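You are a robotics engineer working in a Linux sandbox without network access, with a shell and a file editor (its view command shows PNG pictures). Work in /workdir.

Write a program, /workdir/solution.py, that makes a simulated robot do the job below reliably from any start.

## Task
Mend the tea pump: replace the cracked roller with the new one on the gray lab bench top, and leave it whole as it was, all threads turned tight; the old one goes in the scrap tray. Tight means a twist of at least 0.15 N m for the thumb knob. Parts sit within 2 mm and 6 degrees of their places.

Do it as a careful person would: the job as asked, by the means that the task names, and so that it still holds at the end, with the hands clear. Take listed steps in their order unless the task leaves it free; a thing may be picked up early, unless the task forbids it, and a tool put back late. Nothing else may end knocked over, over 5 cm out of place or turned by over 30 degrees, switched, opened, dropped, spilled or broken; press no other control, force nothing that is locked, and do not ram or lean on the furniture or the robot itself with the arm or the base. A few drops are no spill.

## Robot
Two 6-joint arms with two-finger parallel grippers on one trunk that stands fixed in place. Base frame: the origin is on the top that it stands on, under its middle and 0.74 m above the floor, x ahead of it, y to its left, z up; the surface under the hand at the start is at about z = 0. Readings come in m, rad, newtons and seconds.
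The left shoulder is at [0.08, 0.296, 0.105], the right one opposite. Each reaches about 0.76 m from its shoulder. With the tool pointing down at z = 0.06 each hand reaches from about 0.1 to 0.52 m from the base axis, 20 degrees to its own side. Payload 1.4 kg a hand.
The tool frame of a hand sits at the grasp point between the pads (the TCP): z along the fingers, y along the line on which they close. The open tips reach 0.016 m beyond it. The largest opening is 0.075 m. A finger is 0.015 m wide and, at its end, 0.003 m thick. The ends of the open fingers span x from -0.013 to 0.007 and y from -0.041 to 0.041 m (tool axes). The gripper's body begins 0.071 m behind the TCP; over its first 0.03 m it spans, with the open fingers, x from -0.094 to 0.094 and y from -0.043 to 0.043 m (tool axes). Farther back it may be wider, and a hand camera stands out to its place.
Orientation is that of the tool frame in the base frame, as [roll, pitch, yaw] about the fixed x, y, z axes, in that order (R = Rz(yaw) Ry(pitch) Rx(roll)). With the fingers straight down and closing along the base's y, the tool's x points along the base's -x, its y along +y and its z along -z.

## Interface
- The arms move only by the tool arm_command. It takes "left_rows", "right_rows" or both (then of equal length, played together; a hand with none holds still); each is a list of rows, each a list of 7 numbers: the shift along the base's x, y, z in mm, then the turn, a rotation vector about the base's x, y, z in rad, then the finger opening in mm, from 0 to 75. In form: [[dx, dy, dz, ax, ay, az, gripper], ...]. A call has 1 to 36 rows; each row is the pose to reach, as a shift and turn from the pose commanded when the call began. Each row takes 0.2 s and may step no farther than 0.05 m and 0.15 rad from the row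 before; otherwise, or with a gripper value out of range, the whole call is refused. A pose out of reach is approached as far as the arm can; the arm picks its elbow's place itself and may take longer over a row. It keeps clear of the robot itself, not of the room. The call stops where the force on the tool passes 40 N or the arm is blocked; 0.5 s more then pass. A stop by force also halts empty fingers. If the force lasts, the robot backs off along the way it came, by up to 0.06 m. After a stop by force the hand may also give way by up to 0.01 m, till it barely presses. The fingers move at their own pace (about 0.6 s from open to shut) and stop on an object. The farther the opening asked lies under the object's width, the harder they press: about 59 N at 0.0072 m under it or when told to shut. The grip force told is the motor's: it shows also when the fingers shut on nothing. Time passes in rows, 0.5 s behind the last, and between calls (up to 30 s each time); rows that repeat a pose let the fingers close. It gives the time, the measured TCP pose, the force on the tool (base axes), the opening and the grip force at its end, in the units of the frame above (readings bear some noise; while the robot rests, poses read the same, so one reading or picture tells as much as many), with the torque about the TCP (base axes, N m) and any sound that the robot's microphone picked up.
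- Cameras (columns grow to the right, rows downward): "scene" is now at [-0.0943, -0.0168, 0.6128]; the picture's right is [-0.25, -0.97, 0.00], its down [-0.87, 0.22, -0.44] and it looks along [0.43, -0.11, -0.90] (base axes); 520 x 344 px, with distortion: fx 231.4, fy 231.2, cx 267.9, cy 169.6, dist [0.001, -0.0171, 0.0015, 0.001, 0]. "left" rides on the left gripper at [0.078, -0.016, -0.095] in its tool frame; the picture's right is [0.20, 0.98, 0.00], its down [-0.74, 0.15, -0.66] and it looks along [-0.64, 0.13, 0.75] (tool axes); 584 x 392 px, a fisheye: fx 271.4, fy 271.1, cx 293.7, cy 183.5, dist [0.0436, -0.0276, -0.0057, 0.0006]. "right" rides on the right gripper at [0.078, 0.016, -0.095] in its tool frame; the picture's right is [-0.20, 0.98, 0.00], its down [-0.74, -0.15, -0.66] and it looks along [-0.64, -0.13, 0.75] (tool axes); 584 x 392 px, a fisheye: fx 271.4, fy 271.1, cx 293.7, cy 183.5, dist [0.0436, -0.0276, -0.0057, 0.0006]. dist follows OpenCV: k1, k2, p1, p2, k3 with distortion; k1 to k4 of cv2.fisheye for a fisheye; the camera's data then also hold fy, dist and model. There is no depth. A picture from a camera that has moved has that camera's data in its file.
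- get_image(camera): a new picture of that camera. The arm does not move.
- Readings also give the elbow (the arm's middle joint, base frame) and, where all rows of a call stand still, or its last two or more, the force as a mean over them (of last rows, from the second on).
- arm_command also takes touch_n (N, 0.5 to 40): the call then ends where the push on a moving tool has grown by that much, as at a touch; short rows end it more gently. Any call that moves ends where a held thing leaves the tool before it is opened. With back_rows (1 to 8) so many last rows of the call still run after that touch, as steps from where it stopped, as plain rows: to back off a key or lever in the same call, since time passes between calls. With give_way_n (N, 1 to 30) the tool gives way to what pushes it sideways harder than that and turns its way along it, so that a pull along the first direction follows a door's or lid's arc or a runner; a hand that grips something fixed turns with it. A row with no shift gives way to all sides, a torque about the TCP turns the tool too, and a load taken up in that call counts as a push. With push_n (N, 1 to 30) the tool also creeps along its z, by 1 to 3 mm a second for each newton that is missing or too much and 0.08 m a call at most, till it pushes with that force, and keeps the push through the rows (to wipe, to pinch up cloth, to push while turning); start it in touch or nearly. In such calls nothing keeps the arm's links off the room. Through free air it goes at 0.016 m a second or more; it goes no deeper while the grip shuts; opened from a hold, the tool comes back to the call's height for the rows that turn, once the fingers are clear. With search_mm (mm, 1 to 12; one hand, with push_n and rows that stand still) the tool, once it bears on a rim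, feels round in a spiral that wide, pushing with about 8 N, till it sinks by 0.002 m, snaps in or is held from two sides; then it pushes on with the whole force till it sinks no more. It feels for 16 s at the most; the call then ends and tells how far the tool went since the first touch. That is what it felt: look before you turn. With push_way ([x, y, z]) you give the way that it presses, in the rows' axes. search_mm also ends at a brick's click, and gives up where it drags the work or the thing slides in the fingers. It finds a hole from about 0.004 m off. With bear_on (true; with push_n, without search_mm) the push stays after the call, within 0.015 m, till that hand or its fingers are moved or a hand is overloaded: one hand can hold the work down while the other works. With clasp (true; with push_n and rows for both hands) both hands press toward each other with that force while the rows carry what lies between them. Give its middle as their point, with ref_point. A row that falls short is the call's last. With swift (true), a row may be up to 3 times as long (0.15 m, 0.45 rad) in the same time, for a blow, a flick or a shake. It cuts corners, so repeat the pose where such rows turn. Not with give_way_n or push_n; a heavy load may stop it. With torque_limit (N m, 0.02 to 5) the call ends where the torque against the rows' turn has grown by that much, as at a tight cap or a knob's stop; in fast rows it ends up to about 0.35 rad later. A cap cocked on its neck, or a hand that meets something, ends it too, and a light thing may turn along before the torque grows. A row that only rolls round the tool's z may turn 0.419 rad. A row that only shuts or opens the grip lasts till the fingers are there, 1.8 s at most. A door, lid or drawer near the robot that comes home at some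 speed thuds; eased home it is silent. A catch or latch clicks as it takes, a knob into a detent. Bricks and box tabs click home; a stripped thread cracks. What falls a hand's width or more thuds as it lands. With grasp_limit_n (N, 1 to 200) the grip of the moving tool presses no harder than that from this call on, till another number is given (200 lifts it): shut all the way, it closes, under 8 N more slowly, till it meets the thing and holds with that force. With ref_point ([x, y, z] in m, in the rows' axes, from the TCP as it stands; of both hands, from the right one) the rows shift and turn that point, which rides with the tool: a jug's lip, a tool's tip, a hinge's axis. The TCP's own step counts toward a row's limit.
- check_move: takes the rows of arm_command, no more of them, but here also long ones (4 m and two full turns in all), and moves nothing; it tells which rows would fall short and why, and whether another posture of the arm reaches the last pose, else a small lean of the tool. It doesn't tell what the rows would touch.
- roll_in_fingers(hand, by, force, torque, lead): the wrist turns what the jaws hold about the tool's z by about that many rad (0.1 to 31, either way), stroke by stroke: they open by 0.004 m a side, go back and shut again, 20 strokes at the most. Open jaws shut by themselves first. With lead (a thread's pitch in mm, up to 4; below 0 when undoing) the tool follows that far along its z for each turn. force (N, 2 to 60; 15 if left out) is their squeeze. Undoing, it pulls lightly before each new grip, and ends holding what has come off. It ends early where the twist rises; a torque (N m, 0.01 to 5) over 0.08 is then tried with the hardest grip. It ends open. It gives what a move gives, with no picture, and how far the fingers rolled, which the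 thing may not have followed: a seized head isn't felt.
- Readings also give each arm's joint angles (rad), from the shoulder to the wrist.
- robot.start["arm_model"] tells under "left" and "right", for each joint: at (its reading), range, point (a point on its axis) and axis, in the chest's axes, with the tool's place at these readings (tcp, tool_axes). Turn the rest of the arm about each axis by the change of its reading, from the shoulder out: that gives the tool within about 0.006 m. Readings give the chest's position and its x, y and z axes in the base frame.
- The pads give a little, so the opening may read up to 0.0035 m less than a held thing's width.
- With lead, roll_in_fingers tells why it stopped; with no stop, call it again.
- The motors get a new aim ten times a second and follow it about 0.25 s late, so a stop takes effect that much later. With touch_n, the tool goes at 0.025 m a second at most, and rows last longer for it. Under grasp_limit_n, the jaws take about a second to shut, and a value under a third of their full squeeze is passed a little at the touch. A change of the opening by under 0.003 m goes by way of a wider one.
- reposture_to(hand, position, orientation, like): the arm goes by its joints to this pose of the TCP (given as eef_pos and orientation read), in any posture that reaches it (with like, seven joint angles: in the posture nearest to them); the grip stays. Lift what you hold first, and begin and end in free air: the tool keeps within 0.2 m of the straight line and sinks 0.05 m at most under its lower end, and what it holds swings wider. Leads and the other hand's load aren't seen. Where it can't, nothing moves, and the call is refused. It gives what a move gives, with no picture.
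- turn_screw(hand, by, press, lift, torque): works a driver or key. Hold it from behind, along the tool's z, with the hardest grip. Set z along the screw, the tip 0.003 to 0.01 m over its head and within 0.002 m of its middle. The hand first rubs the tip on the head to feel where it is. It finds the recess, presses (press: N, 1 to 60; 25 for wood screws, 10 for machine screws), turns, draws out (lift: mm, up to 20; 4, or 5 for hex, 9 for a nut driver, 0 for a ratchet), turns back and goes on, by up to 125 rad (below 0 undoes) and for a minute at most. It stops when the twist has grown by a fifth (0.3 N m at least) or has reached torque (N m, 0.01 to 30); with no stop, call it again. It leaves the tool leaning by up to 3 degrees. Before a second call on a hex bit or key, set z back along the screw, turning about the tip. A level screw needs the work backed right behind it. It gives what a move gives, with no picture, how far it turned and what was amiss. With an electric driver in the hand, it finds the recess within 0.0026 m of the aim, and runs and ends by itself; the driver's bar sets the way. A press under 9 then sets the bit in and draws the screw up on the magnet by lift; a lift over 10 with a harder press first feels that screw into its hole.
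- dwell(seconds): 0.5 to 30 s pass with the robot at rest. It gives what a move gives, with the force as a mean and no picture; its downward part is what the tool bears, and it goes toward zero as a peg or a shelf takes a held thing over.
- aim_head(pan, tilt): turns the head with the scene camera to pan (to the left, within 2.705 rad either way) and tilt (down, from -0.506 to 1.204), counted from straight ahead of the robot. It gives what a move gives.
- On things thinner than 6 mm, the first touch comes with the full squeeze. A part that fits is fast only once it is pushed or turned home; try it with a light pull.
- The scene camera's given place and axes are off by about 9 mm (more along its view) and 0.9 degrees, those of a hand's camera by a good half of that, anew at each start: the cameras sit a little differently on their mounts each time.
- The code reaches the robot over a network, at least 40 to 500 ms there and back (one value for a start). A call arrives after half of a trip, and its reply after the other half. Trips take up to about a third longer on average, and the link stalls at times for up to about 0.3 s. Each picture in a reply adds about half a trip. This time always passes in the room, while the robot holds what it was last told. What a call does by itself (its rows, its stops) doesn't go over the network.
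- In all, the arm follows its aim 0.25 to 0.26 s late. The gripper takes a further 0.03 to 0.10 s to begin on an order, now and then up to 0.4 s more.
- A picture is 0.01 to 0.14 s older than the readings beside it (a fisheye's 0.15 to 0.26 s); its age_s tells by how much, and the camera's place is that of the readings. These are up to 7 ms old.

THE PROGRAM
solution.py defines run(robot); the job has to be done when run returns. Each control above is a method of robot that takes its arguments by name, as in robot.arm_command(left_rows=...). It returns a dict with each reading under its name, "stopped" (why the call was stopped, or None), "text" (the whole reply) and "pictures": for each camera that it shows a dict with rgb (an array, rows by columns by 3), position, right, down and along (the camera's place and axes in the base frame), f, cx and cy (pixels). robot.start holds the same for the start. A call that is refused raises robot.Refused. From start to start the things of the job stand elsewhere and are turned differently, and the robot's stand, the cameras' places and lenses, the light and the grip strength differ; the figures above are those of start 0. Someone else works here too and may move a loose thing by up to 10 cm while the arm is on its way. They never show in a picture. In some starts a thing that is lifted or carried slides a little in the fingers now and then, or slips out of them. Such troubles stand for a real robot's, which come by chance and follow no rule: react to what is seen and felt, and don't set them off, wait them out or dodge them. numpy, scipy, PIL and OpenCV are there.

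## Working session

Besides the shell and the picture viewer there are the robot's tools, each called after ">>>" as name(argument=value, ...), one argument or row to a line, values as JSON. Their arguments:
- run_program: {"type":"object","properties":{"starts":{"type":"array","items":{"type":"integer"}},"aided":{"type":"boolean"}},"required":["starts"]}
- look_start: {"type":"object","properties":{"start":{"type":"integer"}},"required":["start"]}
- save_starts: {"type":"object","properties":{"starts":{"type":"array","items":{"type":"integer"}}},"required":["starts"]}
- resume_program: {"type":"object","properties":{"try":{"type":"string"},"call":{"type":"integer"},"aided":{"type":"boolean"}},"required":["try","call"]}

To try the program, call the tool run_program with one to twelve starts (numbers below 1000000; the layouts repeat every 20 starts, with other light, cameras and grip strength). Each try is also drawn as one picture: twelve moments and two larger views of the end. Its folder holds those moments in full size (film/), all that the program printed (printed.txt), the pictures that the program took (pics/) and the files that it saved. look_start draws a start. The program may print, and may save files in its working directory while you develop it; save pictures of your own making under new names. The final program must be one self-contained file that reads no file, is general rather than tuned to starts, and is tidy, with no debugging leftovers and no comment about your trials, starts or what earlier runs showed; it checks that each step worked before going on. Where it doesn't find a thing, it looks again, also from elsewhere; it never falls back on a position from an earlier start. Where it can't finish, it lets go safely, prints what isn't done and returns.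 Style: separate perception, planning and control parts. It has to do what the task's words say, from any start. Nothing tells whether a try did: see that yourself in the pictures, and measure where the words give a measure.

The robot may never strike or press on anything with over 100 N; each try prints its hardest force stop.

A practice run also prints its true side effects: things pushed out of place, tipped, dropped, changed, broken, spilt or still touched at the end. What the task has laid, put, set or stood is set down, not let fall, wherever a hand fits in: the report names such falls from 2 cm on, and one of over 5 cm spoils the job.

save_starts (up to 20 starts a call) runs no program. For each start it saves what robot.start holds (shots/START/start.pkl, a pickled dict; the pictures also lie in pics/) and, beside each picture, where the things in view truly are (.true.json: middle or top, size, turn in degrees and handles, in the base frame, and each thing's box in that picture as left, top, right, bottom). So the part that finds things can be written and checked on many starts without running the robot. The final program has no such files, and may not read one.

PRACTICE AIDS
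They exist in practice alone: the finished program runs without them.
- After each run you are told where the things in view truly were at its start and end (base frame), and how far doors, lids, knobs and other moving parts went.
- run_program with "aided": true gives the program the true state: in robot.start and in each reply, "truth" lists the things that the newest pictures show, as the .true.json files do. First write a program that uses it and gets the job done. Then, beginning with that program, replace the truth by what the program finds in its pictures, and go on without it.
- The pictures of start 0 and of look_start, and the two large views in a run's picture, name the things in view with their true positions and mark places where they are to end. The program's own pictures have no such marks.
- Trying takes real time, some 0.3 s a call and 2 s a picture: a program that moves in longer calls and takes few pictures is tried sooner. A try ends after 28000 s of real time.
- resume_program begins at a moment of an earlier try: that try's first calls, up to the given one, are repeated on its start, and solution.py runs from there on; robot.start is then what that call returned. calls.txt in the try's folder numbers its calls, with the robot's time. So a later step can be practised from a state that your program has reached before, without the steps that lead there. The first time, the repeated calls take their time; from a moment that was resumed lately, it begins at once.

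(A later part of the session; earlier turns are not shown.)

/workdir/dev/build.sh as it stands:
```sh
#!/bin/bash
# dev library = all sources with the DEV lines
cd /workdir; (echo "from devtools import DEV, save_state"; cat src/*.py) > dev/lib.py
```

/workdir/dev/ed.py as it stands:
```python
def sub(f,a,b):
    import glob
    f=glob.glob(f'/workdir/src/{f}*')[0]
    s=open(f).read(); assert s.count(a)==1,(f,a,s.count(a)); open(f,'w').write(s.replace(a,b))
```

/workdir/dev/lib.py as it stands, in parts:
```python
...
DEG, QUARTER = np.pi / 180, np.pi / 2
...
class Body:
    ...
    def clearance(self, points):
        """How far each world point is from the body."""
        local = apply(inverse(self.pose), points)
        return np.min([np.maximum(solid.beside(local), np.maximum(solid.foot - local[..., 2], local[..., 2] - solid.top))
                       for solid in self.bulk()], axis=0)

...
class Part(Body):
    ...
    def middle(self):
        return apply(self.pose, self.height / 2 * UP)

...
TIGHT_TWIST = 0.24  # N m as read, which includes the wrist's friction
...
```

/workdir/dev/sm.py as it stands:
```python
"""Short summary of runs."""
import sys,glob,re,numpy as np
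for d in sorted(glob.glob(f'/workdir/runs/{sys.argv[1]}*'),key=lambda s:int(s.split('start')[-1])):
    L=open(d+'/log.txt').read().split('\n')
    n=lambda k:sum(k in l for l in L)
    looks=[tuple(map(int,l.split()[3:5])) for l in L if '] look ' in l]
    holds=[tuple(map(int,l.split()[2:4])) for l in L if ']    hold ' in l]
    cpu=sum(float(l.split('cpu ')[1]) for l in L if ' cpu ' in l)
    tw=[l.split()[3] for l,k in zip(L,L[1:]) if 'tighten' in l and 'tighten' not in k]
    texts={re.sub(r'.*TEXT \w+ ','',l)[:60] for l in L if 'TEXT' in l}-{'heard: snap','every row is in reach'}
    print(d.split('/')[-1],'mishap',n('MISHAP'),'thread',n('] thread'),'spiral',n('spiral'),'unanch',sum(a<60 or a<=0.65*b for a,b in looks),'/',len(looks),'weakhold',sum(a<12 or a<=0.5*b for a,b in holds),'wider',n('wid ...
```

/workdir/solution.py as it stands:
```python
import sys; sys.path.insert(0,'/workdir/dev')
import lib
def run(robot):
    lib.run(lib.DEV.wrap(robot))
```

>>> run_program(
  starts=[0,1,2,3,4,5,6,15,16,18,19,13],
  aided=true,
)

```text
start 0: the program ran to its end; ended at 949 s after 378 calls; force stops 0; side effects: none; picture: runs/016_start0/film.png
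truly, at the start (base frame, m): roller middle [0.278, 0.053, 0.012], turned 44.0 degrees; rotor disc middle [0.285, -0.075, 0.093], turned -90.0 degrees; bearing bridge middle [0.285, -0.075, 0.112], turned -90.0 degrees; thumb knob middle [0.285, -0.019, 0.123], turned -90.0 degrees; thumb knob middle [0.285, -0.131, 0.123], turned -90.0 degrees; cracked roller middle [0.266, -0.075, 0.077], turned -90.0 degrees; scrap tray top [0.22, -0.221, 0.004], turned -118.0 degrees; sample cup middle [0.435, -0.383, 0.049], turned -90.0 degrees; cup lid middle [0.33, -0.377, 0.007], turned -90.0 degrees; sample cup middle [0.435, -0.458, 0.049], turned -90.0 degrees; leaflet middle [0.478, 0.043, 0.133], turned -91.0 degrees; cup lid middle [0.243, -0.377, 0.007], turned -90.0 degrees; scrap tray middle [0.22, -0.221, 0.013], turned -118.0 degrees; sample cup middle [0.435, -0.533, 0.049], turned -90.0 degrees; sample cup middle [0.435, -0.608, 0.049], turned -90.0 degrees; tasting board middle [0.285, -0.595, 0.016], turned -90.0 degrees
truly, at the end (base frame, m): roller middle [0.266, -0.075, 0.077], turned -107.0 degrees; roller middle [0.294, -0.092, 0.077], turned -90.0 degrees; rotor disc middle [0.285, -0.075, 0.093], turned -90.0 degrees; bearing bridge middle [0.285, -0.075, 0.112], turned -90.0 degrees; thumb knob middle [0.285, -0.019, 0.123], turned -116.0 degrees; thumb knob middle [0.285, -0.131, 0.123], turned -84.0 degrees; cracked roller middle [0.221, -0.221, 0.016], turned -75.0 degrees; scrap tray top [0.22, -0.221, 0.004], turned -118.0 degrees; scrap tray middle [0.22, -0.221, 0.013], turned -118.0 degrees; cup lid middle [0.243, -0.377, 0.007], turned -90.0 degrees; cup lid middle [0.33, -0.377, 0.007], turned -90.0 degrees; sample cup middle [0.435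, -0.383, 0.049], turned -90.0 degrees; sample cup middle [0.435, -0.458, 0.049], turned -90.0 degrees; sample cup middle [0.435, -0.533, 0.049], turned -90.0 degrees; tasting board middle [0.285, -0.595, 0.016], turned -90.0 degrees; leaflet middle [0.478, 0.043, 0.133], turned -91.0 degrees
The pump is mended.

start 1: the program ran to its end; ended at 1004 s after 382 calls; force stops 0; side effects: none; picture: runs/016_start1/film.png
truly, at the start (base frame, m): roller middle [0.107, 0.081, 0.012], turned -138.0 degrees; roller middle [0.294, -0.141, 0.077], turned -90.0 degrees; rotor disc middle [0.285, -0.125, 0.093], turned -90.0 degrees; bearing bridge middle [0.285, -0.125, 0.112], turned -90.0 degrees; thumb knob middle [0.285, -0.069, 0.123], turned -90.0 degrees; thumb knob middle [0.285, -0.181, 0.123], turned -90.0 degrees; cracked roller middle [0.266, -0.125, 0.077], turned -90.0 degrees; scrap tray top [0.319, 0.044, 0.004], turned -108.0 degrees; sample cup middle [0.435, -0.433, 0.049], turned -90.0 degrees; cup lid middle [0.33, -0.427, 0.007], turned -90.0 degrees; sample cup middle [0.435, -0.508, 0.049], turned -90.0 degrees; cup lid middle [0.243, -0.427, 0.007], turned -90.0 degrees; scrap tray middle [0.319, 0.044, 0.013], turned -108.0 degrees; sample cup middle [0.435, -0.583, 0.049], turned -90.0 degrees; leaflet middle [0.567, -0.038, 0.133], turned -95.0 degrees; sample cup middle [0.435, -0.658, 0.049], turned -90.0 degrees
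truly, at the end (base frame, m): roller middle [0.266, -0.125, 0.077], turned 27.0 degrees; roller middle [0.295, -0.141, 0.077], turned -90.0 degrees; roller middle [0.295, -0.108, 0.077], turned -93.0 degrees; rotor disc middle [0.285, -0.125, 0.093], turned -90.0 degrees; bearing bridge middle [0.285, -0.126, 0.112], turned -90.0 degrees; shaft collar middle [0.285, -0.125, 0.102], turned -73.0 degrees; thumb knob middle [0.285, -0.069, 0.123], turned -25.0 degrees; thumb knob middle [0.285, -0.181, 0.123], turned -76.0 degrees; cracked roller middle [0.32, 0.042, 0.016], turned 75.0 degrees; scrap tray top [0.319, 0.044, 0.004], turned -108.0 degrees; cup lid middle [0.243, -0.427, 0.007], turned -90.0 degrees; cup lid middle [0.33, -0.427, 0.007], turned -90.0 degrees; sample cup middle [0.435, -0.433, 0.049], turned -90.0 degrees; sample cup middle [0.435, -0.508, 0.049], turned -90.0 degrees; scrap tray middle [0.319, 0.044, 0.013], turned -108.0 degrees; sample cup middle [0.435, -0.583, 0.049], turned -90.0 degrees
Setback: the cracked roller is not in the scrap tray.
The pump is mended.

start 2: the program ran to its end; ended at 894 s after 360 calls; force stops 0; side effects: none; picture: runs/016_start2/film.png
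truly, at the start (base frame, m): roller middle [0.297, -0.102, 0.012], turned 107.0 degrees; rotor disc middle [0.185, -0.125, 0.093], turned -90.0 degrees; bearing bridge middle [0.185, -0.125, 0.112], turned -90.0 degrees; thumb knob middle [0.185, -0.069, 0.123], turned -90.0 degrees; thumb knob middle [0.185, -0.181, 0.123], turned -90.0 degrees; cracked roller middle [0.166, -0.125, 0.077], turned -90.0 degrees; scrap tray top [0.231, -0.276, 0.004], turned -81.0 degrees; sample cup middle [0.335, -0.433, 0.049], turned -90.0 degrees; scrap tray middle [0.231, -0.276, 0.013], turned -81.0 degrees; sample cup middle [0.335, -0.508, 0.049], turned -90.0 degrees; cup lid middle [0.23, -0.427, 0.007], turned -90.0 degrees; leaflet middle [0.465, -0.007, 0.133], turned -79.0 degrees; sample cup middle [0.335, -0.583, 0.049], turned -90.0 degrees; cup lid middle [0.143, -0.427, 0.007], turned -90.0 degrees; leaflet middle [0.529, -0.645, 0.133], turned -90.0 degrees; sample cup middle [0.335, -0.658, 0.049], turned -90.0 degrees
truly, at the end (base frame, m): roller middle [0.166, -0.125, 0.077], turned -43.0 degrees; roller middle [0.194, -0.108, 0.077], turned -90.0 degrees; rotor disc middle [0.185, -0.125, 0.093], turned -90.0 degrees; bearing bridge middle [0.185, -0.125, 0.112], turned -90.0 degrees; thumb knob middle [0.185, -0.069, 0.123], turned -126.0 degrees; thumb knob middle [0.185, -0.181, 0.123], turned -30.0 degrees; cracked roller middle [0.232, -0.276, 0.016], turned -164.0 degrees; scrap tray top [0.231, -0.276, 0.004], turned -81.0 degrees; scrap tray middle [0.231, -0.276, 0.013], turned -81.0 degrees; sample cup middle [0.335, -0.433, 0.049], turned -90.0 degrees; cup lid middle [0.23, -0.427, 0.007], turned -90.0 degrees; cup lid middle [0.143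, -0.427, 0.007], turned -90.0 degrees; sample cup middle [0.335, -0.508, 0.049], turned -90.0 degrees; sample cup middle [0.335, -0.583, 0.049], turned -90.0 degrees; leaflet middle [0.465, -0.007, 0.133], turned -79.0 degrees; sample cup middle [0.335, -0.658, 0.049], turned -90.0 degrees
The pump is mended.

start 3: the program ran to its end; ended at 953 s after 372 calls; force stops 0; side effects: none; picture: runs/016_start3/film.png
truly, at the start (base frame, m): roller middle [0.143, 0.015, 0.012], turned 63.0 degrees; rotor disc middle [0.285, -0.025, 0.093], turned -90.0 degrees; bearing bridge middle [0.285, -0.025, 0.112], turned -90.0 degrees; thumb knob middle [0.285, 0.031, 0.123], turned -90.0 degrees; thumb knob middle [0.285, -0.081, 0.123], turned -90.0 degrees; scrap tray top [0.4, -0.177, 0.004], turned -92.0 degrees; sample cup middle [0.435, -0.333, 0.049], turned -90.0 degrees; cup lid middle [0.33, -0.327, 0.007], turned -90.0 degrees; sample cup middle [0.435, -0.408, 0.049], turned -90.0 degrees; scrap tray middle [0.4, -0.177, 0.013], turned -92.0 degrees; cup lid middle [0.243, -0.327, 0.007], turned -90.0 degrees; sample cup middle [0.435, -0.483, 0.049], turned -90.0 degrees; sample cup middle [0.435, -0.558, 0.049], turned -90.0 degrees; leaflet middle [0.598, -0.095, 0.133], turned -86.0 degrees; tasting board middle [0.285, -0.545, 0.016], turned -90.0 degrees; leaflet middle [0.629, -0.545, 0.133], turned -90.0 degrees
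truly, at the end (base frame, m): roller middle [0.266, -0.025, 0.077], turned 138.0 degrees; roller middle [0.294, -0.042, 0.077], turned -90.0 degrees; rotor disc middle [0.285, -0.025, 0.093], turned -90.0 degrees; bearing bridge middle [0.284, -0.025, 0.112], turned -90.0 degrees; shaft collar middle [0.285, -0.025, 0.102], turned -89.0 degrees; thumb knob middle [0.285, 0.031, 0.123], turned -38.0 degrees; thumb knob middle [0.285, -0.081, 0.123], turned -47.0 degrees; cracked roller middle [0.4, -0.177, 0.016], turned -105.0 degrees; scrap tray top [0.4, -0.177, 0.004], turned -92.0 degrees; cup lid middle [0.243, -0.327, 0.007], turned -90.0 degrees; cup lid middle [0.33, -0.327, 0.007], turned -90.0 degrees; sample cup middle [0.435, -0.333, 0.049], turned -90.0 degrees; sample cup middle [0.435, -0.408, 0.049], turned -90.0 degrees; scrap tray middle [0.4, -0.177, 0.013], turned -92.0 degrees; tasting board middle [0.285, -0.545, 0.016], turned -90.0 degrees; sample cup middle [0.435, -0.483, 0.049], turned -90.0 degrees
The pump is mended.

start 4: the program ran to its end; ended at 939 s after 385 calls; force stops 0; side effects: none; picture: runs/016_start4/film.png
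truly, at the start (base frame, m): roller middle [0.225, 0.212, 0.012], turned -163.0 degrees; rotor disc middle [0.235, 0.075, 0.093], turned -90.0 degrees; bearing bridge middle [0.235, 0.075, 0.112], turned -90.0 degrees; thumb knob middle [0.235, 0.131, 0.123], turned -90.0 degrees; thumb knob middle [0.235, 0.019, 0.123], turned -90.0 degrees; cracked roller middle [0.216, 0.075, 0.077], turned -90.0 degrees; scrap tray top [0.266, -0.075, 0.004], turned -89.0 degrees; sample cup middle [0.385, -0.308, 0.049], turned -90.0 degrees; sample cup middle [0.385, -0.233, 0.049], turned -90.0 degrees; sample cup middle [0.385, -0.383, 0.049], turned -90.0 degrees; cup lid middle [0.28, -0.227, 0.007], turned -90.0 degrees; sample cup middle [0.385, -0.458, 0.049], turned -90.0 degrees; leaflet middle [0.579, -0.445, 0.133], turned -90.0 degrees; cup lid middle [0.193, -0.227, 0.007], turned -90.0 degrees; tasting board middle [0.235, -0.445, 0.016], turned -90.0 degrees; reusable straw middle [0.395, -0.558, 0.055], turned -90.0 degrees
truly, at the end (base frame, m): roller middle [0.216, 0.075, 0.077], turned 77.0 degrees; roller middle [0.245, 0.058, 0.077], turned -89.0 degrees; rotor disc middle [0.235, 0.075, 0.093], turned -90.0 degrees; bearing bridge middle [0.236, 0.074, 0.112], turned -90.0 degrees; thumb knob middle [0.235, 0.131, 0.123], turned -69.0 degrees; thumb knob middle [0.235, 0.019, 0.123], turned -67.0 degrees; cracked roller middle [0.268, -0.075, 0.016], turned 105.0 degrees; scrap tray top [0.266, -0.075, 0.004], turned -89.0 degrees; cup lid middle [0.28, -0.227, 0.007], turned -90.0 degrees; cup lid middle [0.193, -0.227, 0.007], turned -90.0 degrees; sample cup middle [0.385, -0.308, 0.049], turned -90.0 degrees; sample cup middle [0.385,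 -0.233, 0.049], turned -90.0 degrees; sample cup middle [0.385, -0.383, 0.049], turned -90.0 degrees; tasting board middle [0.235, -0.445, 0.016], turned -90.0 degrees; sample cup middle [0.385, -0.458, 0.049], turned -90.0 degrees; scrap tray middle [0.266, -0.075, 0.013], turned -89.0 degrees
The pump is mended.

start 5: the program ran to its end; ended at 939 s after 389 calls; force stops 0; side effects: none; picture: runs/016_start5/film.png
truly, at the start (base frame, m): roller middle [0.295, 0.165, 0.012], turned 16.0 degrees; rotor disc middle [0.285, 0.025, 0.093], turned -90.0 degrees; bearing bridge middle [0.285, 0.025, 0.112], turned -90.0 degrees; thumb knob middle [0.285, 0.081, 0.123], turned -90.0 degrees; thumb knob middle [0.285, -0.031, 0.123], turned -90.0 degrees; cracked roller middle [0.266, 0.025, 0.077], turned -90.0 degrees; scrap tray top [0.303, -0.175, 0.004], turned -109.0 degrees; sample cup middle [0.435, -0.283, 0.049], turned -90.0 degrees; sample cup middle [0.435, -0.358, 0.049], turned -90.0 degrees; cup lid middle [0.33, -0.277, 0.007], turned -90.0 degrees; sample cup middle [0.435, -0.433, 0.049], turned -90.0 degrees; scrap tray middle [0.303, -0.175, 0.013], turned -109.0 degrees; cup lid middle [0.243, -0.277, 0.007], turned -90.0 degrees; sample cup middle [0.435, -0.508, 0.049], turned -90.0 degrees; tasting board middle [0.285, -0.495, 0.016], turned -90.0 degrees; leaflet middle [0.629, -0.495, 0.133], turned -90.0 degrees
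truly, at the end (base frame, m): roller middle [0.266, 0.025, 0.077], turned -104.0 degrees; roller middle [0.294, 0.009, 0.077], turned -90.0 degrees; rotor disc middle [0.285, 0.025, 0.093], turned -90.0 degrees; bearing bridge middle [0.286, 0.024, 0.112], turned -90.0 degrees; shaft collar middle [0.285, 0.025, 0.102], turned 57.0 degrees; thumb knob middle [0.285, 0.081, 0.123], turned -64.0 degrees; thumb knob middle [0.285, -0.031, 0.123], turned -110.0 degrees; cracked roller middle [0.304, -0.174, 0.016], turned 150.0 degrees; scrap tray top [0.303, -0.175, 0.004], turned -109.0 degrees; cup lid middle [0.243, -0.277, 0.007], turned -90.0 degrees; cup lid middle [0.33, -0.277, 0.007], turned -90.0 degrees; scrap tray middle [0.303, -0.175, 0.013], turned -109.0 degrees; sample cup middle [0.435, -0.283, 0.049], turned -90.0 degrees; sample cup middle [0.435, -0.358, 0.049], turned -90.0 degrees; tasting board middle [0.285, -0.495, 0.016], turned -90.0 degrees; sample cup middle [0.435, -0.433, 0.049], turned -90.0 degrees
The pump is mended.

start 6: the program ran to its end; ended at 956 s after 360 calls; force stops 0; side effects: none; picture: runs/016_start6/film.png
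truly, at the start (base frame, m): roller middle [0.29, 0.186, 0.012], turned -116.0 degrees; rotor disc middle [0.285, 0.025, 0.093], turned -90.0 degrees; bearing bridge middle [0.285, 0.025, 0.112], turned -90.0 degrees; thumb knob middle [0.285, 0.081, 0.123], turned -90.0 degrees; thumb knob middle [0.285, -0.031, 0.123], turned -90.0 degrees; cracked roller middle [0.266, 0.025, 0.077], turned -90.0 degrees; scrap tray top [0.306, -0.166, 0.004], turned -114.0 degrees; sample cup middle [0.435, -0.283, 0.049], turned -90.0 degrees; sample cup middle [0.435, -0.358, 0.049], turned -90.0 degrees; cup lid middle [0.33, -0.277, 0.007], turned -90.0 degrees; sample cup middle [0.435, -0.433, 0.049], turned -90.0 degrees; cup lid middle [0.243, -0.277, 0.007], turned -90.0 degrees; scrap tray middle [0.306, -0.166, 0.013], turned -114.0 degrees; sample cup middle [0.435, -0.508, 0.049], turned -90.0 degrees; tasting board middle [0.285, -0.495, 0.016], turned -90.0 degrees; leaflet middle [0.532, 0.066, 0.133], turned -88.0 degrees
truly, at the end (base frame, m): roller middle [0.266, 0.025, 0.077], turned -130.0 degrees; roller middle [0.295, 0.008, 0.077], turned -90.0 degrees; roller middle [0.294, 0.042, 0.077], turned -90.0 degrees; rotor disc middle [0.284, 0.025, 0.093], turned -90.0 degrees; bearing bridge middle [0.284, 0.025, 0.112], turned -90.0 degrees; shaft collar middle [0.285, 0.025, 0.102], turned 31.0 degrees; thumb knob middle [0.285, 0.081, 0.123], turned -70.0 degrees; thumb knob middle [0.285, -0.031, 0.123], turned -38.0 degrees; cracked roller middle [0.308, -0.166, 0.016], turned -93.0 degrees; scrap tray top [0.306, -0.166, 0.004], turned -114.0 degrees; cup lid middle [0.243, -0.277, 0.007], turned -90.0 degrees; cup lid middle [0.33, -0.277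, 0.007], turned -90.0 degrees; scrap tray middle [0.306, -0.166, 0.013], turned -114.0 degrees; sample cup middle [0.435, -0.283, 0.049], turned -90.0 degrees; sample cup middle [0.435, -0.358, 0.049], turned -90.0 degrees; tasting board middle [0.285, -0.495, 0.016], turned -90.0 degrees
The pump is mended.

start 15: the program ran to its end; ended at 894 s after 369 calls; force stops 0; side effects: none; picture: runs/016_start15/film.png
truly, at the start (base frame, m): roller middle [0.176, -0.001, 0.012], turned 44.0 degrees; roller middle [0.294, 0.091, 0.077], turned -90.0 degrees; rotor disc middle [0.285, 0.075, 0.093], turned -90.0 degrees; bearing bridge middle [0.285, 0.075, 0.112], turned -90.0 degrees; thumb knob middle [0.285, 0.131, 0.123], turned -90.0 degrees; thumb knob middle [0.285, 0.019, 0.123], turned -90.0 degrees; cracked roller middle [0.266, 0.075, 0.077], turned -90.0 degrees; scrap tray top [0.297, -0.104, 0.004], turned 62.0 degrees; sample cup middle [0.435, -0.308, 0.049], turned -90.0 degrees; sample cup middle [0.435, -0.233, 0.049], turned -90.0 degrees; sample cup middle [0.435, -0.383, 0.049], turned -90.0 degrees; cup lid middle [0.33, -0.227, 0.007], turned -90.0 degrees; sample cup middle [0.435, -0.458, 0.049], turned -90.0 degrees; cup lid middle [0.243, -0.227, 0.007], turned -90.0 degrees; tasting board middle [0.285, -0.445, 0.016], turned -90.0 degrees; scrap tray middle [0.297, -0.104, 0.013], turned 62.0 degrees
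truly, at the end (base frame, m): roller middle [0.266, 0.075, 0.077], turned -31.0 degrees; roller middle [0.295, 0.059, 0.077], turned -90.0 degrees; roller middle [0.295, 0.092, 0.077], turned -90.0 degrees; rotor disc middle [0.285, 0.075, 0.093], turned -90.0 degrees; bearing bridge middle [0.285, 0.075, 0.112], turned -90.0 degrees; thumb knob middle [0.285, 0.131, 0.123], turned -43.0 degrees; thumb knob middle [0.285, 0.019, 0.123], turned 155.0 degrees; cracked roller middle [0.297, -0.104, 0.016], turned -45.0 degrees; scrap tray top [0.297, -0.104, 0.004], turned 62.0 degrees; cup lid middle [0.243, -0.227, 0.007], turned -90.0 degrees; cup lid middle [0.33, -0.227, 0.007], turned -90.0 degrees; sample cup middle [0.435, -0.308, 0.049], turned -90.0 degrees; tasting board middle [0.285, -0.445, 0.016], turned -90.0 degrees; sample cup middle [0.435, -0.233, 0.049], turned -90.0 degrees; sample cup middle [0.435, -0.383, 0.049], turned -90.0 degrees; scrap tray middle [0.297, -0.104, 0.013], turned 62.0 degrees
The pump is mended.

start 16: the program ran to its end; ended at 954 s after 379 calls; force stops 0; side effects: none; picture: runs/016_start16/film.png
truly, at the start (base frame, m): roller middle [0.431, 0.157, 0.012], turned -76.0 degrees; rotor disc middle [0.285, 0.075, 0.093], turned -90.0 degrees; bearing bridge middle [0.285, 0.075, 0.112], turned -90.0 degrees; thumb knob middle [0.285, 0.131, 0.123], turned -90.0 degrees; thumb knob middle [0.285, 0.019, 0.123], turned -90.0 degrees; cracked roller middle [0.266, 0.075, 0.077], turned -90.0 degrees; scrap tray top [0.286, -0.071, 0.004], turned -88.0 degrees; sample cup middle [0.435, -0.308, 0.049], turned -90.0 degrees; sample cup middle [0.435, -0.233, 0.049], turned -90.0 degrees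; sample cup middle [0.435, -0.383, 0.049], turned -90.0 degrees; cup lid middle [0.33, -0.227, 0.007], turned -90.0 degrees; sample cup middle [0.435, -0.458, 0.049], turned -90.0 degrees; cup lid middle [0.243, -0.227, 0.007], turned -90.0 degrees; tasting board middle [0.285, -0.445, 0.016], turned -90.0 degrees; leaflet middle [0.596, 0.153, 0.133], turned -98.0 degrees; leaflet middle [0.629, -0.445, 0.133], turned -90.0 degrees
truly, at the end (base frame, m): roller middle [0.266, 0.075, 0.077], turned 43.0 degrees; roller middle [0.295, 0.059, 0.077], turned -90.0 degrees; rotor disc middle [0.285, 0.075, 0.093], turned -88.0 degrees; bearing bridge middle [0.285, 0.075, 0.112], turned -90.0 degrees; thumb knob middle [0.285, 0.131, 0.123], turned -39.0 degrees; thumb knob middle [0.285, 0.019, 0.123], turned -42.0 degrees; cracked roller middle [0.286, -0.072, 0.016], turned -105.0 degrees; scrap tray top [0.286, -0.071, 0.004], turned -88.0 degrees; cup lid middle [0.243, -0.227, 0.007], turned -90.0 degrees; cup lid middle [0.33, -0.227, 0.007], turned -90.0 degrees; tasting board middle [0.285, -0.445, 0.016], turned -90.0 degrees; sample cup middle [0.435, -0.308, 0.049], turned -90.0 degrees; sample cup middle [0.435, -0.233, 0.049], turned -90.0 degrees; sample cup middle [0.435, -0.383, 0.049], turned -90.0 degrees; sample cup middle [0.435, -0.458, 0.049], turned -90.0 degrees; scrap tray middle [0.286, -0.071, 0.013], turned -88.0 degrees
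The pump is mended.

start 18: the program ran to its end; ended at 1015 s after 385 calls; force stops 0; side effects: none; picture: runs/016_start18/film.png
truly, at the start (base frame, m): roller middle [0.28, 0.106, 0.012], turned -137.0 degrees; rotor disc middle [0.285, -0.025, 0.093], turned -90.0 degrees; bearing bridge middle [0.285, -0.025, 0.112], turned -90.0 degrees; thumb knob middle [0.285, 0.031, 0.123], turned -90.0 degrees; thumb knob middle [0.285, -0.081, 0.123], turned -90.0 degrees; scrap tray top [0.284, -0.174, 0.004], turned -113.0 degrees; sample cup middle [0.435, -0.333, 0.049], turned -90.0 degrees; cup lid middle [0.33, -0.327, 0.007], turned -90.0 degrees; sample cup middle [0.435, -0.408, 0.049], turned -90.0 degrees; cup lid middle [0.243, -0.327, 0.007], turned -90.0 degrees; scrap tray middle [0.284, -0.174, 0.013], turned -113.0 degrees; sample cup middle [0.435, -0.483, 0.049], turned -90.0 degrees; sample cup middle [0.435, -0.558, 0.049], turned -90.0 degrees; tasting board middle [0.285, -0.545, 0.016], turned -90.0 degrees; leaflet middle [0.579, -0.054, 0.133], turned -99.0 degrees; leaflet middle [0.629, -0.545, 0.133], turned -90.0 degrees
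truly, at the end (base frame, m): roller middle [0.266, -0.025, 0.077], turned -137.0 degrees; roller middle [0.294, -0.042, 0.077], turned -90.0 degrees; roller middle [0.295, -0.009, 0.077], turned -90.0 degrees; rotor disc middle [0.285, -0.025, 0.093], turned -90.0 degrees; bearing bridge middle [0.286, -0.024, 0.112], turned -90.0 degrees; shaft collar middle [0.285, -0.025, 0.102], turned -119.0 degrees; thumb knob middle [0.285, 0.031, 0.123], turned -27.0 degrees; thumb knob middle [0.285, -0.081, 0.123], turned -157.0 degrees; cracked roller middle [0.286, -0.174, 0.016], turned 148.0 degrees; scrap tray top [0.284, -0.174, 0.004], turned -113.0 degrees; cup lid middle [0.243, -0.327, 0.007], turned -90.0 degrees; cup lid middle [0.33, -0.327, 0.007], turned -90.0 degrees; scrap tray middle [0.284, -0.174, 0.013], turned -113.0 degrees; sample cup middle [0.435, -0.333, 0.049], turned -90.0 degrees; sample cup middle [0.435, -0.408, 0.049], turned -90.0 degrees; sample cup middle [0.435, -0.483, 0.049], turned -90.0 degrees
The pump is mended.

start 19: the program ran to its end; ended at 965 s after 371 calls; force stops 0; side effects: none; picture: runs/016_start19/film.png
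truly, at the start (base frame, m): roller middle [0.156, 0.099, 0.012], turned -159.0 degrees; rotor disc middle [0.285, 0.075, 0.093], turned -90.0 degrees; bearing bridge middle [0.285, 0.075, 0.112], turned -90.0 degrees; thumb knob middle [0.285, 0.131, 0.123], turned -90.0 degrees; thumb knob middle [0.285, 0.019, 0.123], turned -90.0 degrees; cracked roller middle [0.266, 0.075, 0.077], turned -90.0 degrees; scrap tray top [0.224, -0.09, 0.004], turned 59.0 degrees; sample cup middle [0.435, -0.308, 0.049], turned -90.0 degrees; sample cup middle [0.435, -0.233, 0.049], turned -90.0 degrees; sample cup middle [0.435, -0.383, 0.049], turned -90.0 degrees; cup lid middle [0.33, -0.227, 0.007], turned -90.0 degrees; sample cup middle [0.435, -0.458, 0.049], turned -90.0 degrees; cup lid middle [0.243, -0.227, 0.007], turned -90.0 degrees; tasting board middle [0.285, -0.445, 0.016], turned -90.0 degrees; leaflet middle [0.629, -0.445, 0.133], turned -90.0 degrees; reusable straw middle [0.445, -0.558, 0.055], turned -90.0 degrees
truly, at the end (base frame, m): roller middle [0.266, 0.075, 0.077], turned 126.0 degrees; roller middle [0.294, 0.059, 0.077], turned -90.0 degrees; roller middle [0.294, 0.092, 0.077], turned -90.0 degrees; rotor disc middle [0.285, 0.075, 0.093], turned -90.0 degrees; bearing bridge middle [0.284, 0.075, 0.112], turned -90.0 degrees; thumb knob middle [0.285, 0.131, 0.123], turned -60.0 degrees; thumb knob middle [0.285, 0.019, 0.123], turned 167.0 degrees; cracked roller middle [0.222, -0.09, 0.016], turned 89.0 degrees; scrap tray top [0.224, -0.09, 0.004], turned 59.0 degrees; cup lid middle [0.243, -0.227, 0.007], turned -90.0 degrees; cup lid middle [0.33, -0.227, 0.007], turned -90.0 degrees; tasting board middle [0.285, -0.445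, 0.016], turned -90.0 degrees; sample cup middle [0.435, -0.308, 0.049], turned -90.0 degrees; sample cup middle [0.435, -0.233, 0.049], turned -90.0 degrees; sample cup middle [0.435, -0.383, 0.049], turned -90.0 degrees; scrap tray middle [0.224, -0.09, 0.013], turned 59.0 degrees
The pump is mended.

start 13: the program ran to its end; ended at 1024 s after 384 calls; force stops 0; side effects: none; picture: runs/016_start13/film.png
truly, at the start (base frame, m): roller middle [0.159, 0.051, 0.012], turned -124.0 degrees; rotor disc middle [0.285, 0.075, 0.093], turned -90.0 degrees; bearing bridge middle [0.285, 0.075, 0.112], turned -90.0 degrees; thumb knob middle [0.285, 0.131, 0.123], turned -90.0 degrees; thumb knob middle [0.285, 0.019, 0.123], turned -90.0 degrees; cracked roller middle [0.266, 0.075, 0.077], turned -90.0 degrees; scrap tray top [0.289, -0.097, 0.004], turned -62.0 degrees; sample cup middle [0.435, -0.308, 0.049], turned -90.0 degrees; sample cup middle [0.435, -0.233, 0.049], turned -90.0 degrees; sample cup middle [0.435, -0.383, 0.049], turned -90.0 degrees; cup lid middle [0.33, -0.227, 0.007], turned -90.0 degrees; sample cup middle [0.435, -0.458, 0.049], turned -90.0 degrees; cup lid middle [0.243, -0.227, 0.007], turned -90.0 degrees; tasting board middle [0.285, -0.445, 0.016], turned -90.0 degrees; scrap tray middle [0.289, -0.097, 0.013], turned -62.0 degrees; leaflet middle [0.557, 0.084, 0.133], turned -88.0 degrees
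truly, at the end (base frame, m): roller middle [0.266, 0.075, 0.077], turned 161.0 degrees; rotor disc middle [0.285, 0.075, 0.093], turned -90.0 degrees; bearing bridge middle [0.285, 0.075, 0.112], turned -90.0 degrees; thumb knob middle [0.285, 0.131, 0.123], turned -74.0 degrees; thumb knob middle [0.285, 0.019, 0.123], turned -47.0 degrees; cracked roller middle [0.289, -0.098, 0.016], turned -45.0 degrees; scrap tray top [0.289, -0.097, 0.004], turned -62.0 degrees; cup lid middle [0.243, -0.227, 0.007], turned -90.0 degrees; cup lid middle [0.33, -0.227, 0.007], turned -90.0 degrees; sample cup middle [0.435, -0.308, 0.049], turned -90.0 degrees; tasting board middle [0.285, -0.445, 0.016], turned -90.0 degrees; sample cup middle [0.435, -0.233, 0.049], turned -90.0 degrees; sample cup middle [0.435, -0.383, 0.049], turned -90.0 degrees; sample cup middle [0.435, -0.458, 0.049], turned -90.0 degrees; scrap tray middle [0.289, -0.097, 0.013], turned -62.0 degrees; reusable straw middle [0.445, -0.558, 0.055], turned -90.0 degrees
The pump is mended.
```

```bash
cd /workdir/dev; python sm.py 016; grep -B14 -A12 "MISHAP" ../runs/016_start1/log.txt | grep -v lag | cut -c1-170; cat > final.sh <<'EOF'
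#!/bin/bash
cd /workdir; cat header.txt src/*.py | grep -v '#DEV$' > solution.py; python -m py_compile solution.py && wc -l solution.py; grep -n "DEV\|save_state" solution.py
EOF
cat > ../header.txt <<'EOF'
"""Mends the tea pump: takes it apart, swaps the cracked roller for the new one and puts it together again.

Perception fits the outlines of known shapes to the pictures. The pump serves as the landmark by which
each hand learns where it truly is. Planning chooses hands, grasps, ways and parking places. Control
moves the hands, checks each step by sight or by feel, and recovers from mishaps.
"""

EOF
```

```text
016_start0 mishap 0 thread 8 spiral 1 unanch 21 / 92 weakhold 0 wider 2 cpu 64 ['0.29', '0.43'] {'heard: pop'}
016_start1 mishap 1 thread 8 spiral 1 unanch 7 / 93 weakhold 0 wider 3 cpu 93 ['0.41', '0.27'] {'heard: pop'}
016_start2 mishap 0 thread 8 spiral 0 unanch 22 / 90 weakhold 0 wider 2 cpu 60 ['0.45', '0.28'] {'right hand would fall short: row 13, 14, 15, 16, 17, 18, 19,', 'heard: pop', 'right hand would fall short: row 14 (row 14: joint 4 at its ', 'right hand would fall short: row 14, 15, 16, 17, 18, 19, 20,'}
016_start3 mishap 0 thread 8 spiral 2 unanch 20 / 92 weakhold 0 wider 4 cpu 71 ['0.3', '0.38'] {'heard: pop'}
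016_start4 mishap 0 thread 8 spiral 0 unanch 24 / 92 weakhold 0 wider 10 cpu 65 ['0.35', '0.54'] {'heard: pop'}
016_start5 mishap 0 thread 10 spiral 2 unanch 12 / 94 weakhold 0 wider 5 cpu 62 ['0.33', '0.34'] {'left hand would fall short: row 13, 14, 15, 16, 17, 18, 19 (', 'left hand would fall short: row 8, 9, 10, 11 (row 8: the arm', 'heard: pop'}
016_start6 mishap 0 thread 8 spiral 0 unanch 13 / 90 weakhold 0 wider 9 cpu 64 ['0.34', '0.29'] {'heard: pop'}
016_start13 mishap 0 thread 9 spiral 3 unanch 15 / 94 weakhold 0 wider 4 cpu 61 ['0.35', '0.41'] {'left hand would fall short: row 13, 14, 15, 16, 17, 18, 19 (', 'heard: pop'}
016_start15 mishap 0 thread 8 spiral 2 unanch 28 / 92 weakhold 0 wider 4 cpu 61 ['0.37', '0.29'] {'heard: pop'}
016_start16 mishap 0 thread 8 spiral 0 unanch 30 / 90 weakhold 1 wider 13 cpu 84 ['0.37', '0.4'] {'heard: pop'}
016_start18 mishap 0 thread 8 spiral 0 unanch 21 / 90 weakhold 0 wider 0 cpu 77 ['0.37', '0.39'] {'heard: pop'}
016_start19 mishap 0 thread 8 spiral 0 unanch 14 / 90 weakhold 0 wider 1 cpu 65 ['0.46', '0.39'] {'heard: pop'}
[164] release [ 34.99 168.3    4.     0.     0.   165.  ] 0.99
[167] look right 132 149 innov [-0.6  -0.36  0.7  -0.04 -0.01  0.03] at [ 34.81 167.21  84.01]
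[167]    hold 44 54 [-0.45 -0.19 -0.1   0.04 -0.36 -0.01] [ 35.32 167.15  54.49  -0.1    0.41 164.91] TRUE [ 35. 167.  66.] 75.0 1
[167] refine scrap tray 87 112 0.0 [ 34.55 168.9   14.18] 71.63 0.04 TRUE [ 34. 169.  13.] -108.0 0
[169] look right 113 140 innov [-0.69 -0.18  0.73 -0.09  0.01  0.04] at [ 35.28 167.71  45.23]
[169]    hold 44 54 [-0.53 -0.16 -0.11  0.01 -0.17 -0.01] [ 35.91 167.64  15.71  -0.49   0.25 164.83] TRUE [ 36. 168.  27.] 75.0 1
[170] down 1.0 [ 34.6  168.81   4.29] [1.1 1.1 3.2]
[170] down 4.0 [ 34.6  168.81   4.29] [1.1 1.1 3.2]
[174] look right 127 150 innov [-0.63 -0.4   0.81 -0.03 -0.    0.06] at [ 35.73 168.42  70.81]
[174] refine cracked roller 77 85 0.69 [ 35.73 167.57  17.22] 165.2 0.05 TRUE [ 35. 167.  16.] 75.0 0
[175] look right 126 150 innov [-0.5  -0.32  0.76 -0.04  0.01  0.05] at [ 35.75 168.45  70.81]
[175] refine scrap tray 85 110 0.0 [ 34.67 170.46  10.58] 71.37 0.06 TRUE [ 34. 169.  13.] -108.0 0
[175] MISHAP the cracked roller is not in the scrap tray
[180] look left 258 258 innov [ 0.31 -0.61 -0.13 -0.03 -0.14 -0.08] at [ 23.26 180.48 171.8 ]
[180] refine cracked roller 27 47 0.72 [-19.02  -0.01  77.4 ] -0.0 0.09 TRUE [ 35. 167.  16.] 75.0 0
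[180] refine cracked roller 27 52 0.39 [-19.1    0.02  80.44] -0.0 0.05 TRUE [ 35. 167.  16.] 75.0 0
[180] refine cracked roller 35 80 0.69 [-18.98   0.1   87.13] -0.0 0.17 TRUE [ 35. 167.  16.] 75.0 0
[180] refine cracked roller 80 85 0.92 [ 36.05 166.89  14.01] -0.04 0.03 TRUE [ 35. 167.  16.] 75.0 0
[180] refine cracked roller 24 59 0.0 [ 41.4  167.71  11.07] -0.36 89.98 TRUE [ 35. 167.  16.] 75.0 0
[180] refine cracked roller 25 59 0.0 [ 35.53 168.36  12.88] 31.92 92.39 TRUE [ 35. 167.  16.] 75.0 0
[180] refine cracked roller 27 59 0.0 [ 38.6  164.71  11.29] 57.95 90.0 TRUE [ 35. 167.  16.] 75.0 0
[180] refine cracked roller 39 59 0.0 [ 34.96 167.21  11.92] 57.73 92.82 TRUE [ 35. 167.  16.] 75.0 0
```

```bash
cd /workdir/runs; for d in 016_*; do grep "tighten" $d/log.txt | awk '{if($3==41)printf "| "; printf "%s ",$4} END {print " F",$5}'; done; grep -h "spin" 016_*/log.txt | awk '{print $NF}' | python -c "
import sys,numpy as np
a=np.array([float(x) for x in sys.stdin]); print(np.percentile(a,[0,1,5,25,50,75,95,99,100]))"
```

```text
| 0.12 0.35 0.29 | 0.07 0.13 0.2 0.27 0.43  F 59.0
| 0.14 0.06 0.27 0.22 0.26 0.41 | 0.05 0.15 0.23 0.27 0.27  F 59.8
| 0.14 0.12 0.23 0.33 0.35 | 0.1 0.11 0.17 0.18 0.32 0.41  F 53.4
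| 0.13 0.14 0.22 0.22 0.29 0.37 | 0.06 0.09 0.3 0.29  F 57.2
| 0.14 0.19 0.18 0.3 0.37 | 0.06 0.13 0.15 0.22 0.29 0.4  F 59.3
| 0.08 0.06 0.2 0.34 0.37 | 0.09 0.14 0.23 0.29 0.39  F 53.7
| 0.09 0.25 0.46 | 0.06 0.11 0.25 0.39  F 57.1
| 0.08 0.11 0.24 0.2 0.35 0.17 0.3 0.45 | 0.08 0.12 0.3 0.28  F 50.0
| 0.06 0.07 0.26 0.3 | 0.08 0.16 0.2 0.27 0.38  F 55.8
| 0.1 0.19 0.2 0.28 0.35 | 0.05 0.09 0.2 0.24 0.34 0.54  F 50.7
| 0.08 0.19 0.16 0.23 0.35 0.33 | -0.02 0.08 0.11 0.3 0.34  F 50.8
| 0.13 0.21 0.32 0.34 | 0.08 0.2 0.29 0.29  F 59.8
[-0.1  -0.08 -0.07 -0.04  0.    0.03  0.07  0.08  0.1 ]
```

```bash
cd /workdir/dev; python - <<'EOF'
from ed import sub
sub('35','''        return self.tray.clearance(part.middle()) < -6
''','''        return part.middle()[2] < self.tray.height and self.tray.clearance((*part.middle()[:2], self.tray.middle()[2])) < -6
''')
sub('70','TIGHT_TWIST = 0.24 ','TIGHT_TWIST = 0.26 ')
sub('70','''till it withstands the wanted twist twice running."""
        twists = [0.0]''','''till it withstands the wanted twist in the mean of several readings."""
        twists = [0.0] * 4''')
sub('70','if min(twists[-2:]) > TIGHT_TWIST:','if np.mean(twists[-4:]) > TIGHT_TWIST:')
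sub('70','(8 if twists[-1] > TIGHT_TWIST / 2 else 19) * DEG','np.interp(twists[-1], (0.08, 0.15, 0.45), (19, 9, 2)) * DEG')
EOF
bash build.sh; bash final.sh
```

```text
1896 solution.py
```

>>> run_program(
  starts=[27,28,29,34],
)

```text
start 27: the program ran to its end; ended at 981 s after 371 calls; force stops 0; side effects: none; picture: runs/017_start27/film.png
truly, at the start (base frame, m): roller middle [0.184, 0.128, 0.012], turned -130.0 degrees; rotor disc middle [0.235, -0.125, 0.093], turned -90.0 degrees; bearing bridge middle [0.235, -0.125, 0.112], turned -90.0 degrees; thumb knob middle [0.235, -0.069, 0.123], turned -90.0 degrees; thumb knob middle [0.235, -0.181, 0.123], turned -90.0 degrees; cracked roller middle [0.216, -0.125, 0.077], turned -90.0 degrees; scrap tray top [0.233, -0.32, 0.004], turned -74.0 degrees; scrap tray middle [0.233, -0.32, 0.013], turned -74.0 degrees; sample cup middle [0.385, -0.433, 0.049], turned -90.0 degrees; cup lid middle [0.28, -0.427, 0.007], turned -90.0 degrees; cup lid middle [0.193, -0.427, 0.007], turned -90.0 degrees; sample cup middle [0.385, -0.508, 0.049], turned -90.0 degrees; leaflet middle [0.484, -0.132, 0.133], turned -98.0 degrees; sample cup middle [0.385, -0.583, 0.049], turned -90.0 degrees; tasting board middle [0.235, -0.645, 0.016], turned -90.0 degrees; sample cup middle [0.385, -0.658, 0.049], turned -90.0 degrees
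truly, at the end (base frame, m): roller middle [0.216, -0.125, 0.077], turned 50.0 degrees; roller middle [0.245, -0.142, 0.077], turned -89.0 degrees; rotor disc middle [0.235, -0.125, 0.093], turned -90.0 degrees; bearing bridge middle [0.235, -0.124, 0.112], turned -90.0 degrees; thumb knob middle [0.235, -0.069, 0.123], turned -52.0 degrees; thumb knob middle [0.235, -0.181, 0.123], turned -75.0 degrees; cracked roller middle [0.234, -0.32, 0.016], turned -60.0 degrees; scrap tray top [0.233, -0.32, 0.004], turned -74.0 degrees; scrap tray middle [0.233, -0.32, 0.013], turned -74.0 degrees; cup lid middle [0.28, -0.427, 0.007], turned -90.0 degrees; cup lid middle [0.193, -0.427, 0.007], turned -90.0 degrees; sample cup middle [0.385, -0.433, 0.049], turned -90.0 degrees; sample cup middle [0.385, -0.508, 0.049], turned -90.0 degrees; leaflet middle [0.484, -0.132, 0.133], turned -98.0 degrees; sample cup middle [0.385, -0.583, 0.049], turned -90.0 degrees; tasting board middle [0.235, -0.645, 0.016], turned -90.0 degrees
The pump is mended.

start 28: the program ran to its end; ended at 1074 s after 390 calls; force stops 0; side effects: none; picture: runs/017_start28/film.png
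truly, at the start (base frame, m): roller middle [0.402, 0.085, 0.012], turned 115.0 degrees; rotor disc middle [0.285, -0.025, 0.093], turned -90.0 degrees; bearing bridge middle [0.285, -0.025, 0.112], turned -90.0 degrees; thumb knob middle [0.285, 0.031, 0.123], turned -90.0 degrees; thumb knob middle [0.285, -0.081, 0.123], turned -90.0 degrees; cracked roller middle [0.266, -0.025, 0.077], turned -90.0 degrees; scrap tray top [0.253, -0.182, 0.004], turned -76.0 degrees; sample cup middle [0.435, -0.333, 0.049], turned -90.0 degrees; cup lid middle [0.33, -0.327, 0.007], turned -90.0 degrees; sample cup middle [0.435, -0.408, 0.049], turned -90.0 degrees; cup lid middle [0.243, -0.327, 0.007], turned -90.0 degrees; sample cup middle [0.435, -0.483, 0.049], turned -90.0 degrees; scrap tray middle [0.253, -0.182, 0.013], turned -76.0 degrees; sample cup middle [0.435, -0.558, 0.049], turned -90.0 degrees; tasting board middle [0.285, -0.545, 0.016], turned -90.0 degrees; leaflet middle [0.581, -0.056, 0.133], turned -85.0 degrees
truly, at the end (base frame, m): roller middle [0.266, -0.025, 0.077], turned 43.0 degrees; roller middle [0.295, -0.042, 0.077], turned -90.0 degrees; roller middle [0.295, -0.009, 0.077], turned -90.0 degrees; rotor disc middle [0.285, -0.025, 0.093], turned -91.0 degrees; bearing bridge middle [0.284, -0.025, 0.112], turned -90.0 degrees; shaft collar middle [0.285, -0.025, 0.102], turned -95.0 degrees; thumb knob middle [0.285, 0.031, 0.123], turned -19.0 degrees; thumb knob middle [0.285, -0.081, 0.123], turned -51.0 degrees; cracked roller middle [0.255, -0.182, 0.016], turned 168.0 degrees; scrap tray top [0.253, -0.182, 0.004], turned -76.0 degrees; cup lid middle [0.243, -0.327, 0.007], turned -90.0 degrees; cup lid middle [0.33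, -0.327, 0.007], turned -90.0 degrees; scrap tray middle [0.253, -0.182, 0.013], turned -76.0 degrees; sample cup middle [0.435, -0.333, 0.049], turned -90.0 degrees; sample cup middle [0.435, -0.408, 0.049], turned -90.0 degrees; sample cup middle [0.435, -0.483, 0.049], turned -90.0 degrees
The pump is mended.

start 29: the program ran to its end; ended at 480 s after 196 calls; force stops 0; side effects: pump roller0 is still touched; picture: runs/017_start29/film.png
truly, at the start (base frame, m): roller middle [0.296, 0.1, 0.012], turned -9.0 degrees; rotor disc middle [0.285, -0.025, 0.093], turned -90.0 degrees; bearing bridge middle [0.285, -0.025, 0.112], turned -90.0 degrees; thumb knob middle [0.285, 0.031, 0.123], turned -90.0 degrees; thumb knob middle [0.285, -0.081, 0.123], turned -90.0 degrees; cracked roller middle [0.266, -0.025, 0.077], turned -90.0 degrees; scrap tray top [0.263, -0.17, 0.004], turned -101.0 degrees; sample cup middle [0.435, -0.333, 0.049], turned -90.0 degrees; cup lid middle [0.33, -0.327, 0.007], turned -90.0 degrees; sample cup middle [0.435, -0.408, 0.049], turned -90.0 degrees; cup lid middle [0.243, -0.327, 0.007], turned -90.0 degrees; sample cup middle [0.435, -0.483, 0.049], turned -90.0 degrees; scrap tray middle [0.263, -0.17, 0.013], turned -101.0 degrees; leaflet middle [0.51, 0.026, 0.133], turned -82.0 degrees; sample cup middle [0.435, -0.558, 0.049], turned -90.0 degrees; tasting board middle [0.285, -0.545, 0.016], turned -90.0 degrees
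truly, at the end (base frame, m): roller middle [0.297, 0.101, 0.042], turned -9.0 degrees; roller middle [0.294, -0.042, 0.077], turned -90.0 degrees; roller middle [0.294, -0.009, 0.077], turned -90.0 degrees; rotor disc middle [0.236, 0.15, 0.004], turned -60.0 degrees; bearing bridge middle [0.139, 0.039, 0.004], turned -60.0 degrees; shaft collar middle [0.172, -0.105, 0.005], turned 60.0 degrees; thumb knob middle [0.173, 0.086, 0.007], turned -92.0 degrees; thumb knob middle [0.173, -0.057, 0.007], turned 18.0 degrees; cracked roller middle [0.263, -0.17, 0.016], turned 166.0 degrees; scrap tray top [0.263, -0.17, 0.004], turned -101.0 degrees; leaflet middle [0.51, 0.026, 0.133], turned -82.0 degrees; scrap tray middle [0.263, -0.17, 0.013], turned -101.0 degrees; cup lid middle [0.33, -0.327, 0.007], turned -90.0 degrees; cup lid middle [0.243, -0.327, 0.007], turned -90.0 degrees
Setback: the right hand was stopped: out of reach.
Setback: the right hand was stopped: out of reach.
Setback: the right hand was stopped: out of reach.
Setback: the right hand was stopped: out of reach.
Setback: the right hand was stopped: out of reach.
Setback: the right hand was stopped: out of reach.
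Setback: the right hand was stopped: out of reach.
Setback: the right hand was stopped: out of reach.
Setback: the right hand was stopped: out of reach.
Setback: the right hand was stopped: out of reach.
Not done: fitting the new roller; fitting the rotor disc; fitting the shaft collar; fitting the bridge; fitting the thumb knob; fitting the thumb knob; getting the hands clear.

start 34: the program ran to its end; ended at 884 s after 369 calls; force stops 0; side effects: none; picture: runs/017_start34/film.png
truly, at the start (base frame, m): roller middle [0.257, 0.162, 0.012], turned -12.0 degrees; rotor disc middle [0.285, -0.025, 0.093], turned -90.0 degrees; bearing bridge middle [0.285, -0.025, 0.112], turned -90.0 degrees; thumb knob middle [0.285, 0.031, 0.123], turned -90.0 degrees; thumb knob middle [0.285, -0.081, 0.123], turned -90.0 degrees; cracked roller middle [0.266, -0.025, 0.077], turned -90.0 degrees; scrap tray top [0.297, -0.218, 0.004], turned -93.0 degrees; sample cup middle [0.435, -0.333, 0.049], turned -90.0 degrees; cup lid middle [0.33, -0.327, 0.007], turned -90.0 degrees; sample cup middle [0.435, -0.408, 0.049], turned -90.0 degrees; scrap tray middle [0.297, -0.218, 0.013], turned -93.0 degrees; cup lid middle [0.243, -0.327, 0.007], turned -90.0 degrees; sample cup middle [0.435, -0.483, 0.049], turned -90.0 degrees; leaflet middle [0.56, 0.106, 0.133], turned -87.0 degrees; sample cup middle [0.435, -0.558, 0.049], turned -90.0 degrees; tasting board middle [0.285, -0.545, 0.016], turned -90.0 degrees
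truly, at the end (base frame, m): roller middle [0.266, -0.025, 0.077], turned 50.0 degrees; roller middle [0.294, -0.041, 0.077], turned -90.0 degrees; roller middle [0.294, -0.008, 0.077], turned -90.0 degrees; rotor disc middle [0.285, -0.025, 0.093], turned -90.0 degrees; bearing bridge middle [0.285, -0.025, 0.112], turned -90.0 degrees; shaft collar middle [0.285, -0.025, 0.102], turned -75.0 degrees; thumb knob middle [0.285, 0.031, 0.123], turned -68.0 degrees; thumb knob middle [0.285, -0.081, 0.123], turned -63.0 degrees; cracked roller middle [0.298, -0.218, 0.016], turned -75.0 degrees; scrap tray top [0.297, -0.218, 0.004], turned -93.0 degrees; cup lid middle [0.243, -0.327, 0.007], turned -90.0 degrees; scrap tray middle [0.297, -0.218, 0.013], turned -93.0 degrees; cup lid middle [0.33, -0.327, 0.007], turned -90.0 degrees; sample cup middle [0.435, -0.333, 0.049], turned -90.0 degrees; sample cup middle [0.435, -0.408, 0.049], turned -90.0 degrees; sample cup middle [0.435, -0.483, 0.049], turned -90.0 degrees
The pump is mended.
```

```bash
cd /workdir/runs/017_start29; ls; tail -24 calls.txt | cut -c1-330
```

```text
calls.txt
film
film.png
pics
printed.txt
solution.py
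173 444.7 s arm_command
174 445.9 s arm_command
175 448.6 s arm_command
176 448.8 s get_image
177 449.2 s get_image
178 457.8 s arm_command
179 458.0 s get_image
180 460.3 s arm_command
181 460.5 s get_image
182 463.2 s arm_command
183 463.3 s get_image
184 465.1 s arm_command
185 466.6 s arm_command
186 468.2 s arm_command
187 470.8 s arm_command
188 471.8 s arm_command
189 472.8 s arm_command
190 473.8 s arm_command
191 474.9 s arm_command
192 475.9 s arm_command
193 477.0 s arm_command
194 478.0 s arm_command
195 479.0 s arm_command
196 480.1 s arm_command
```

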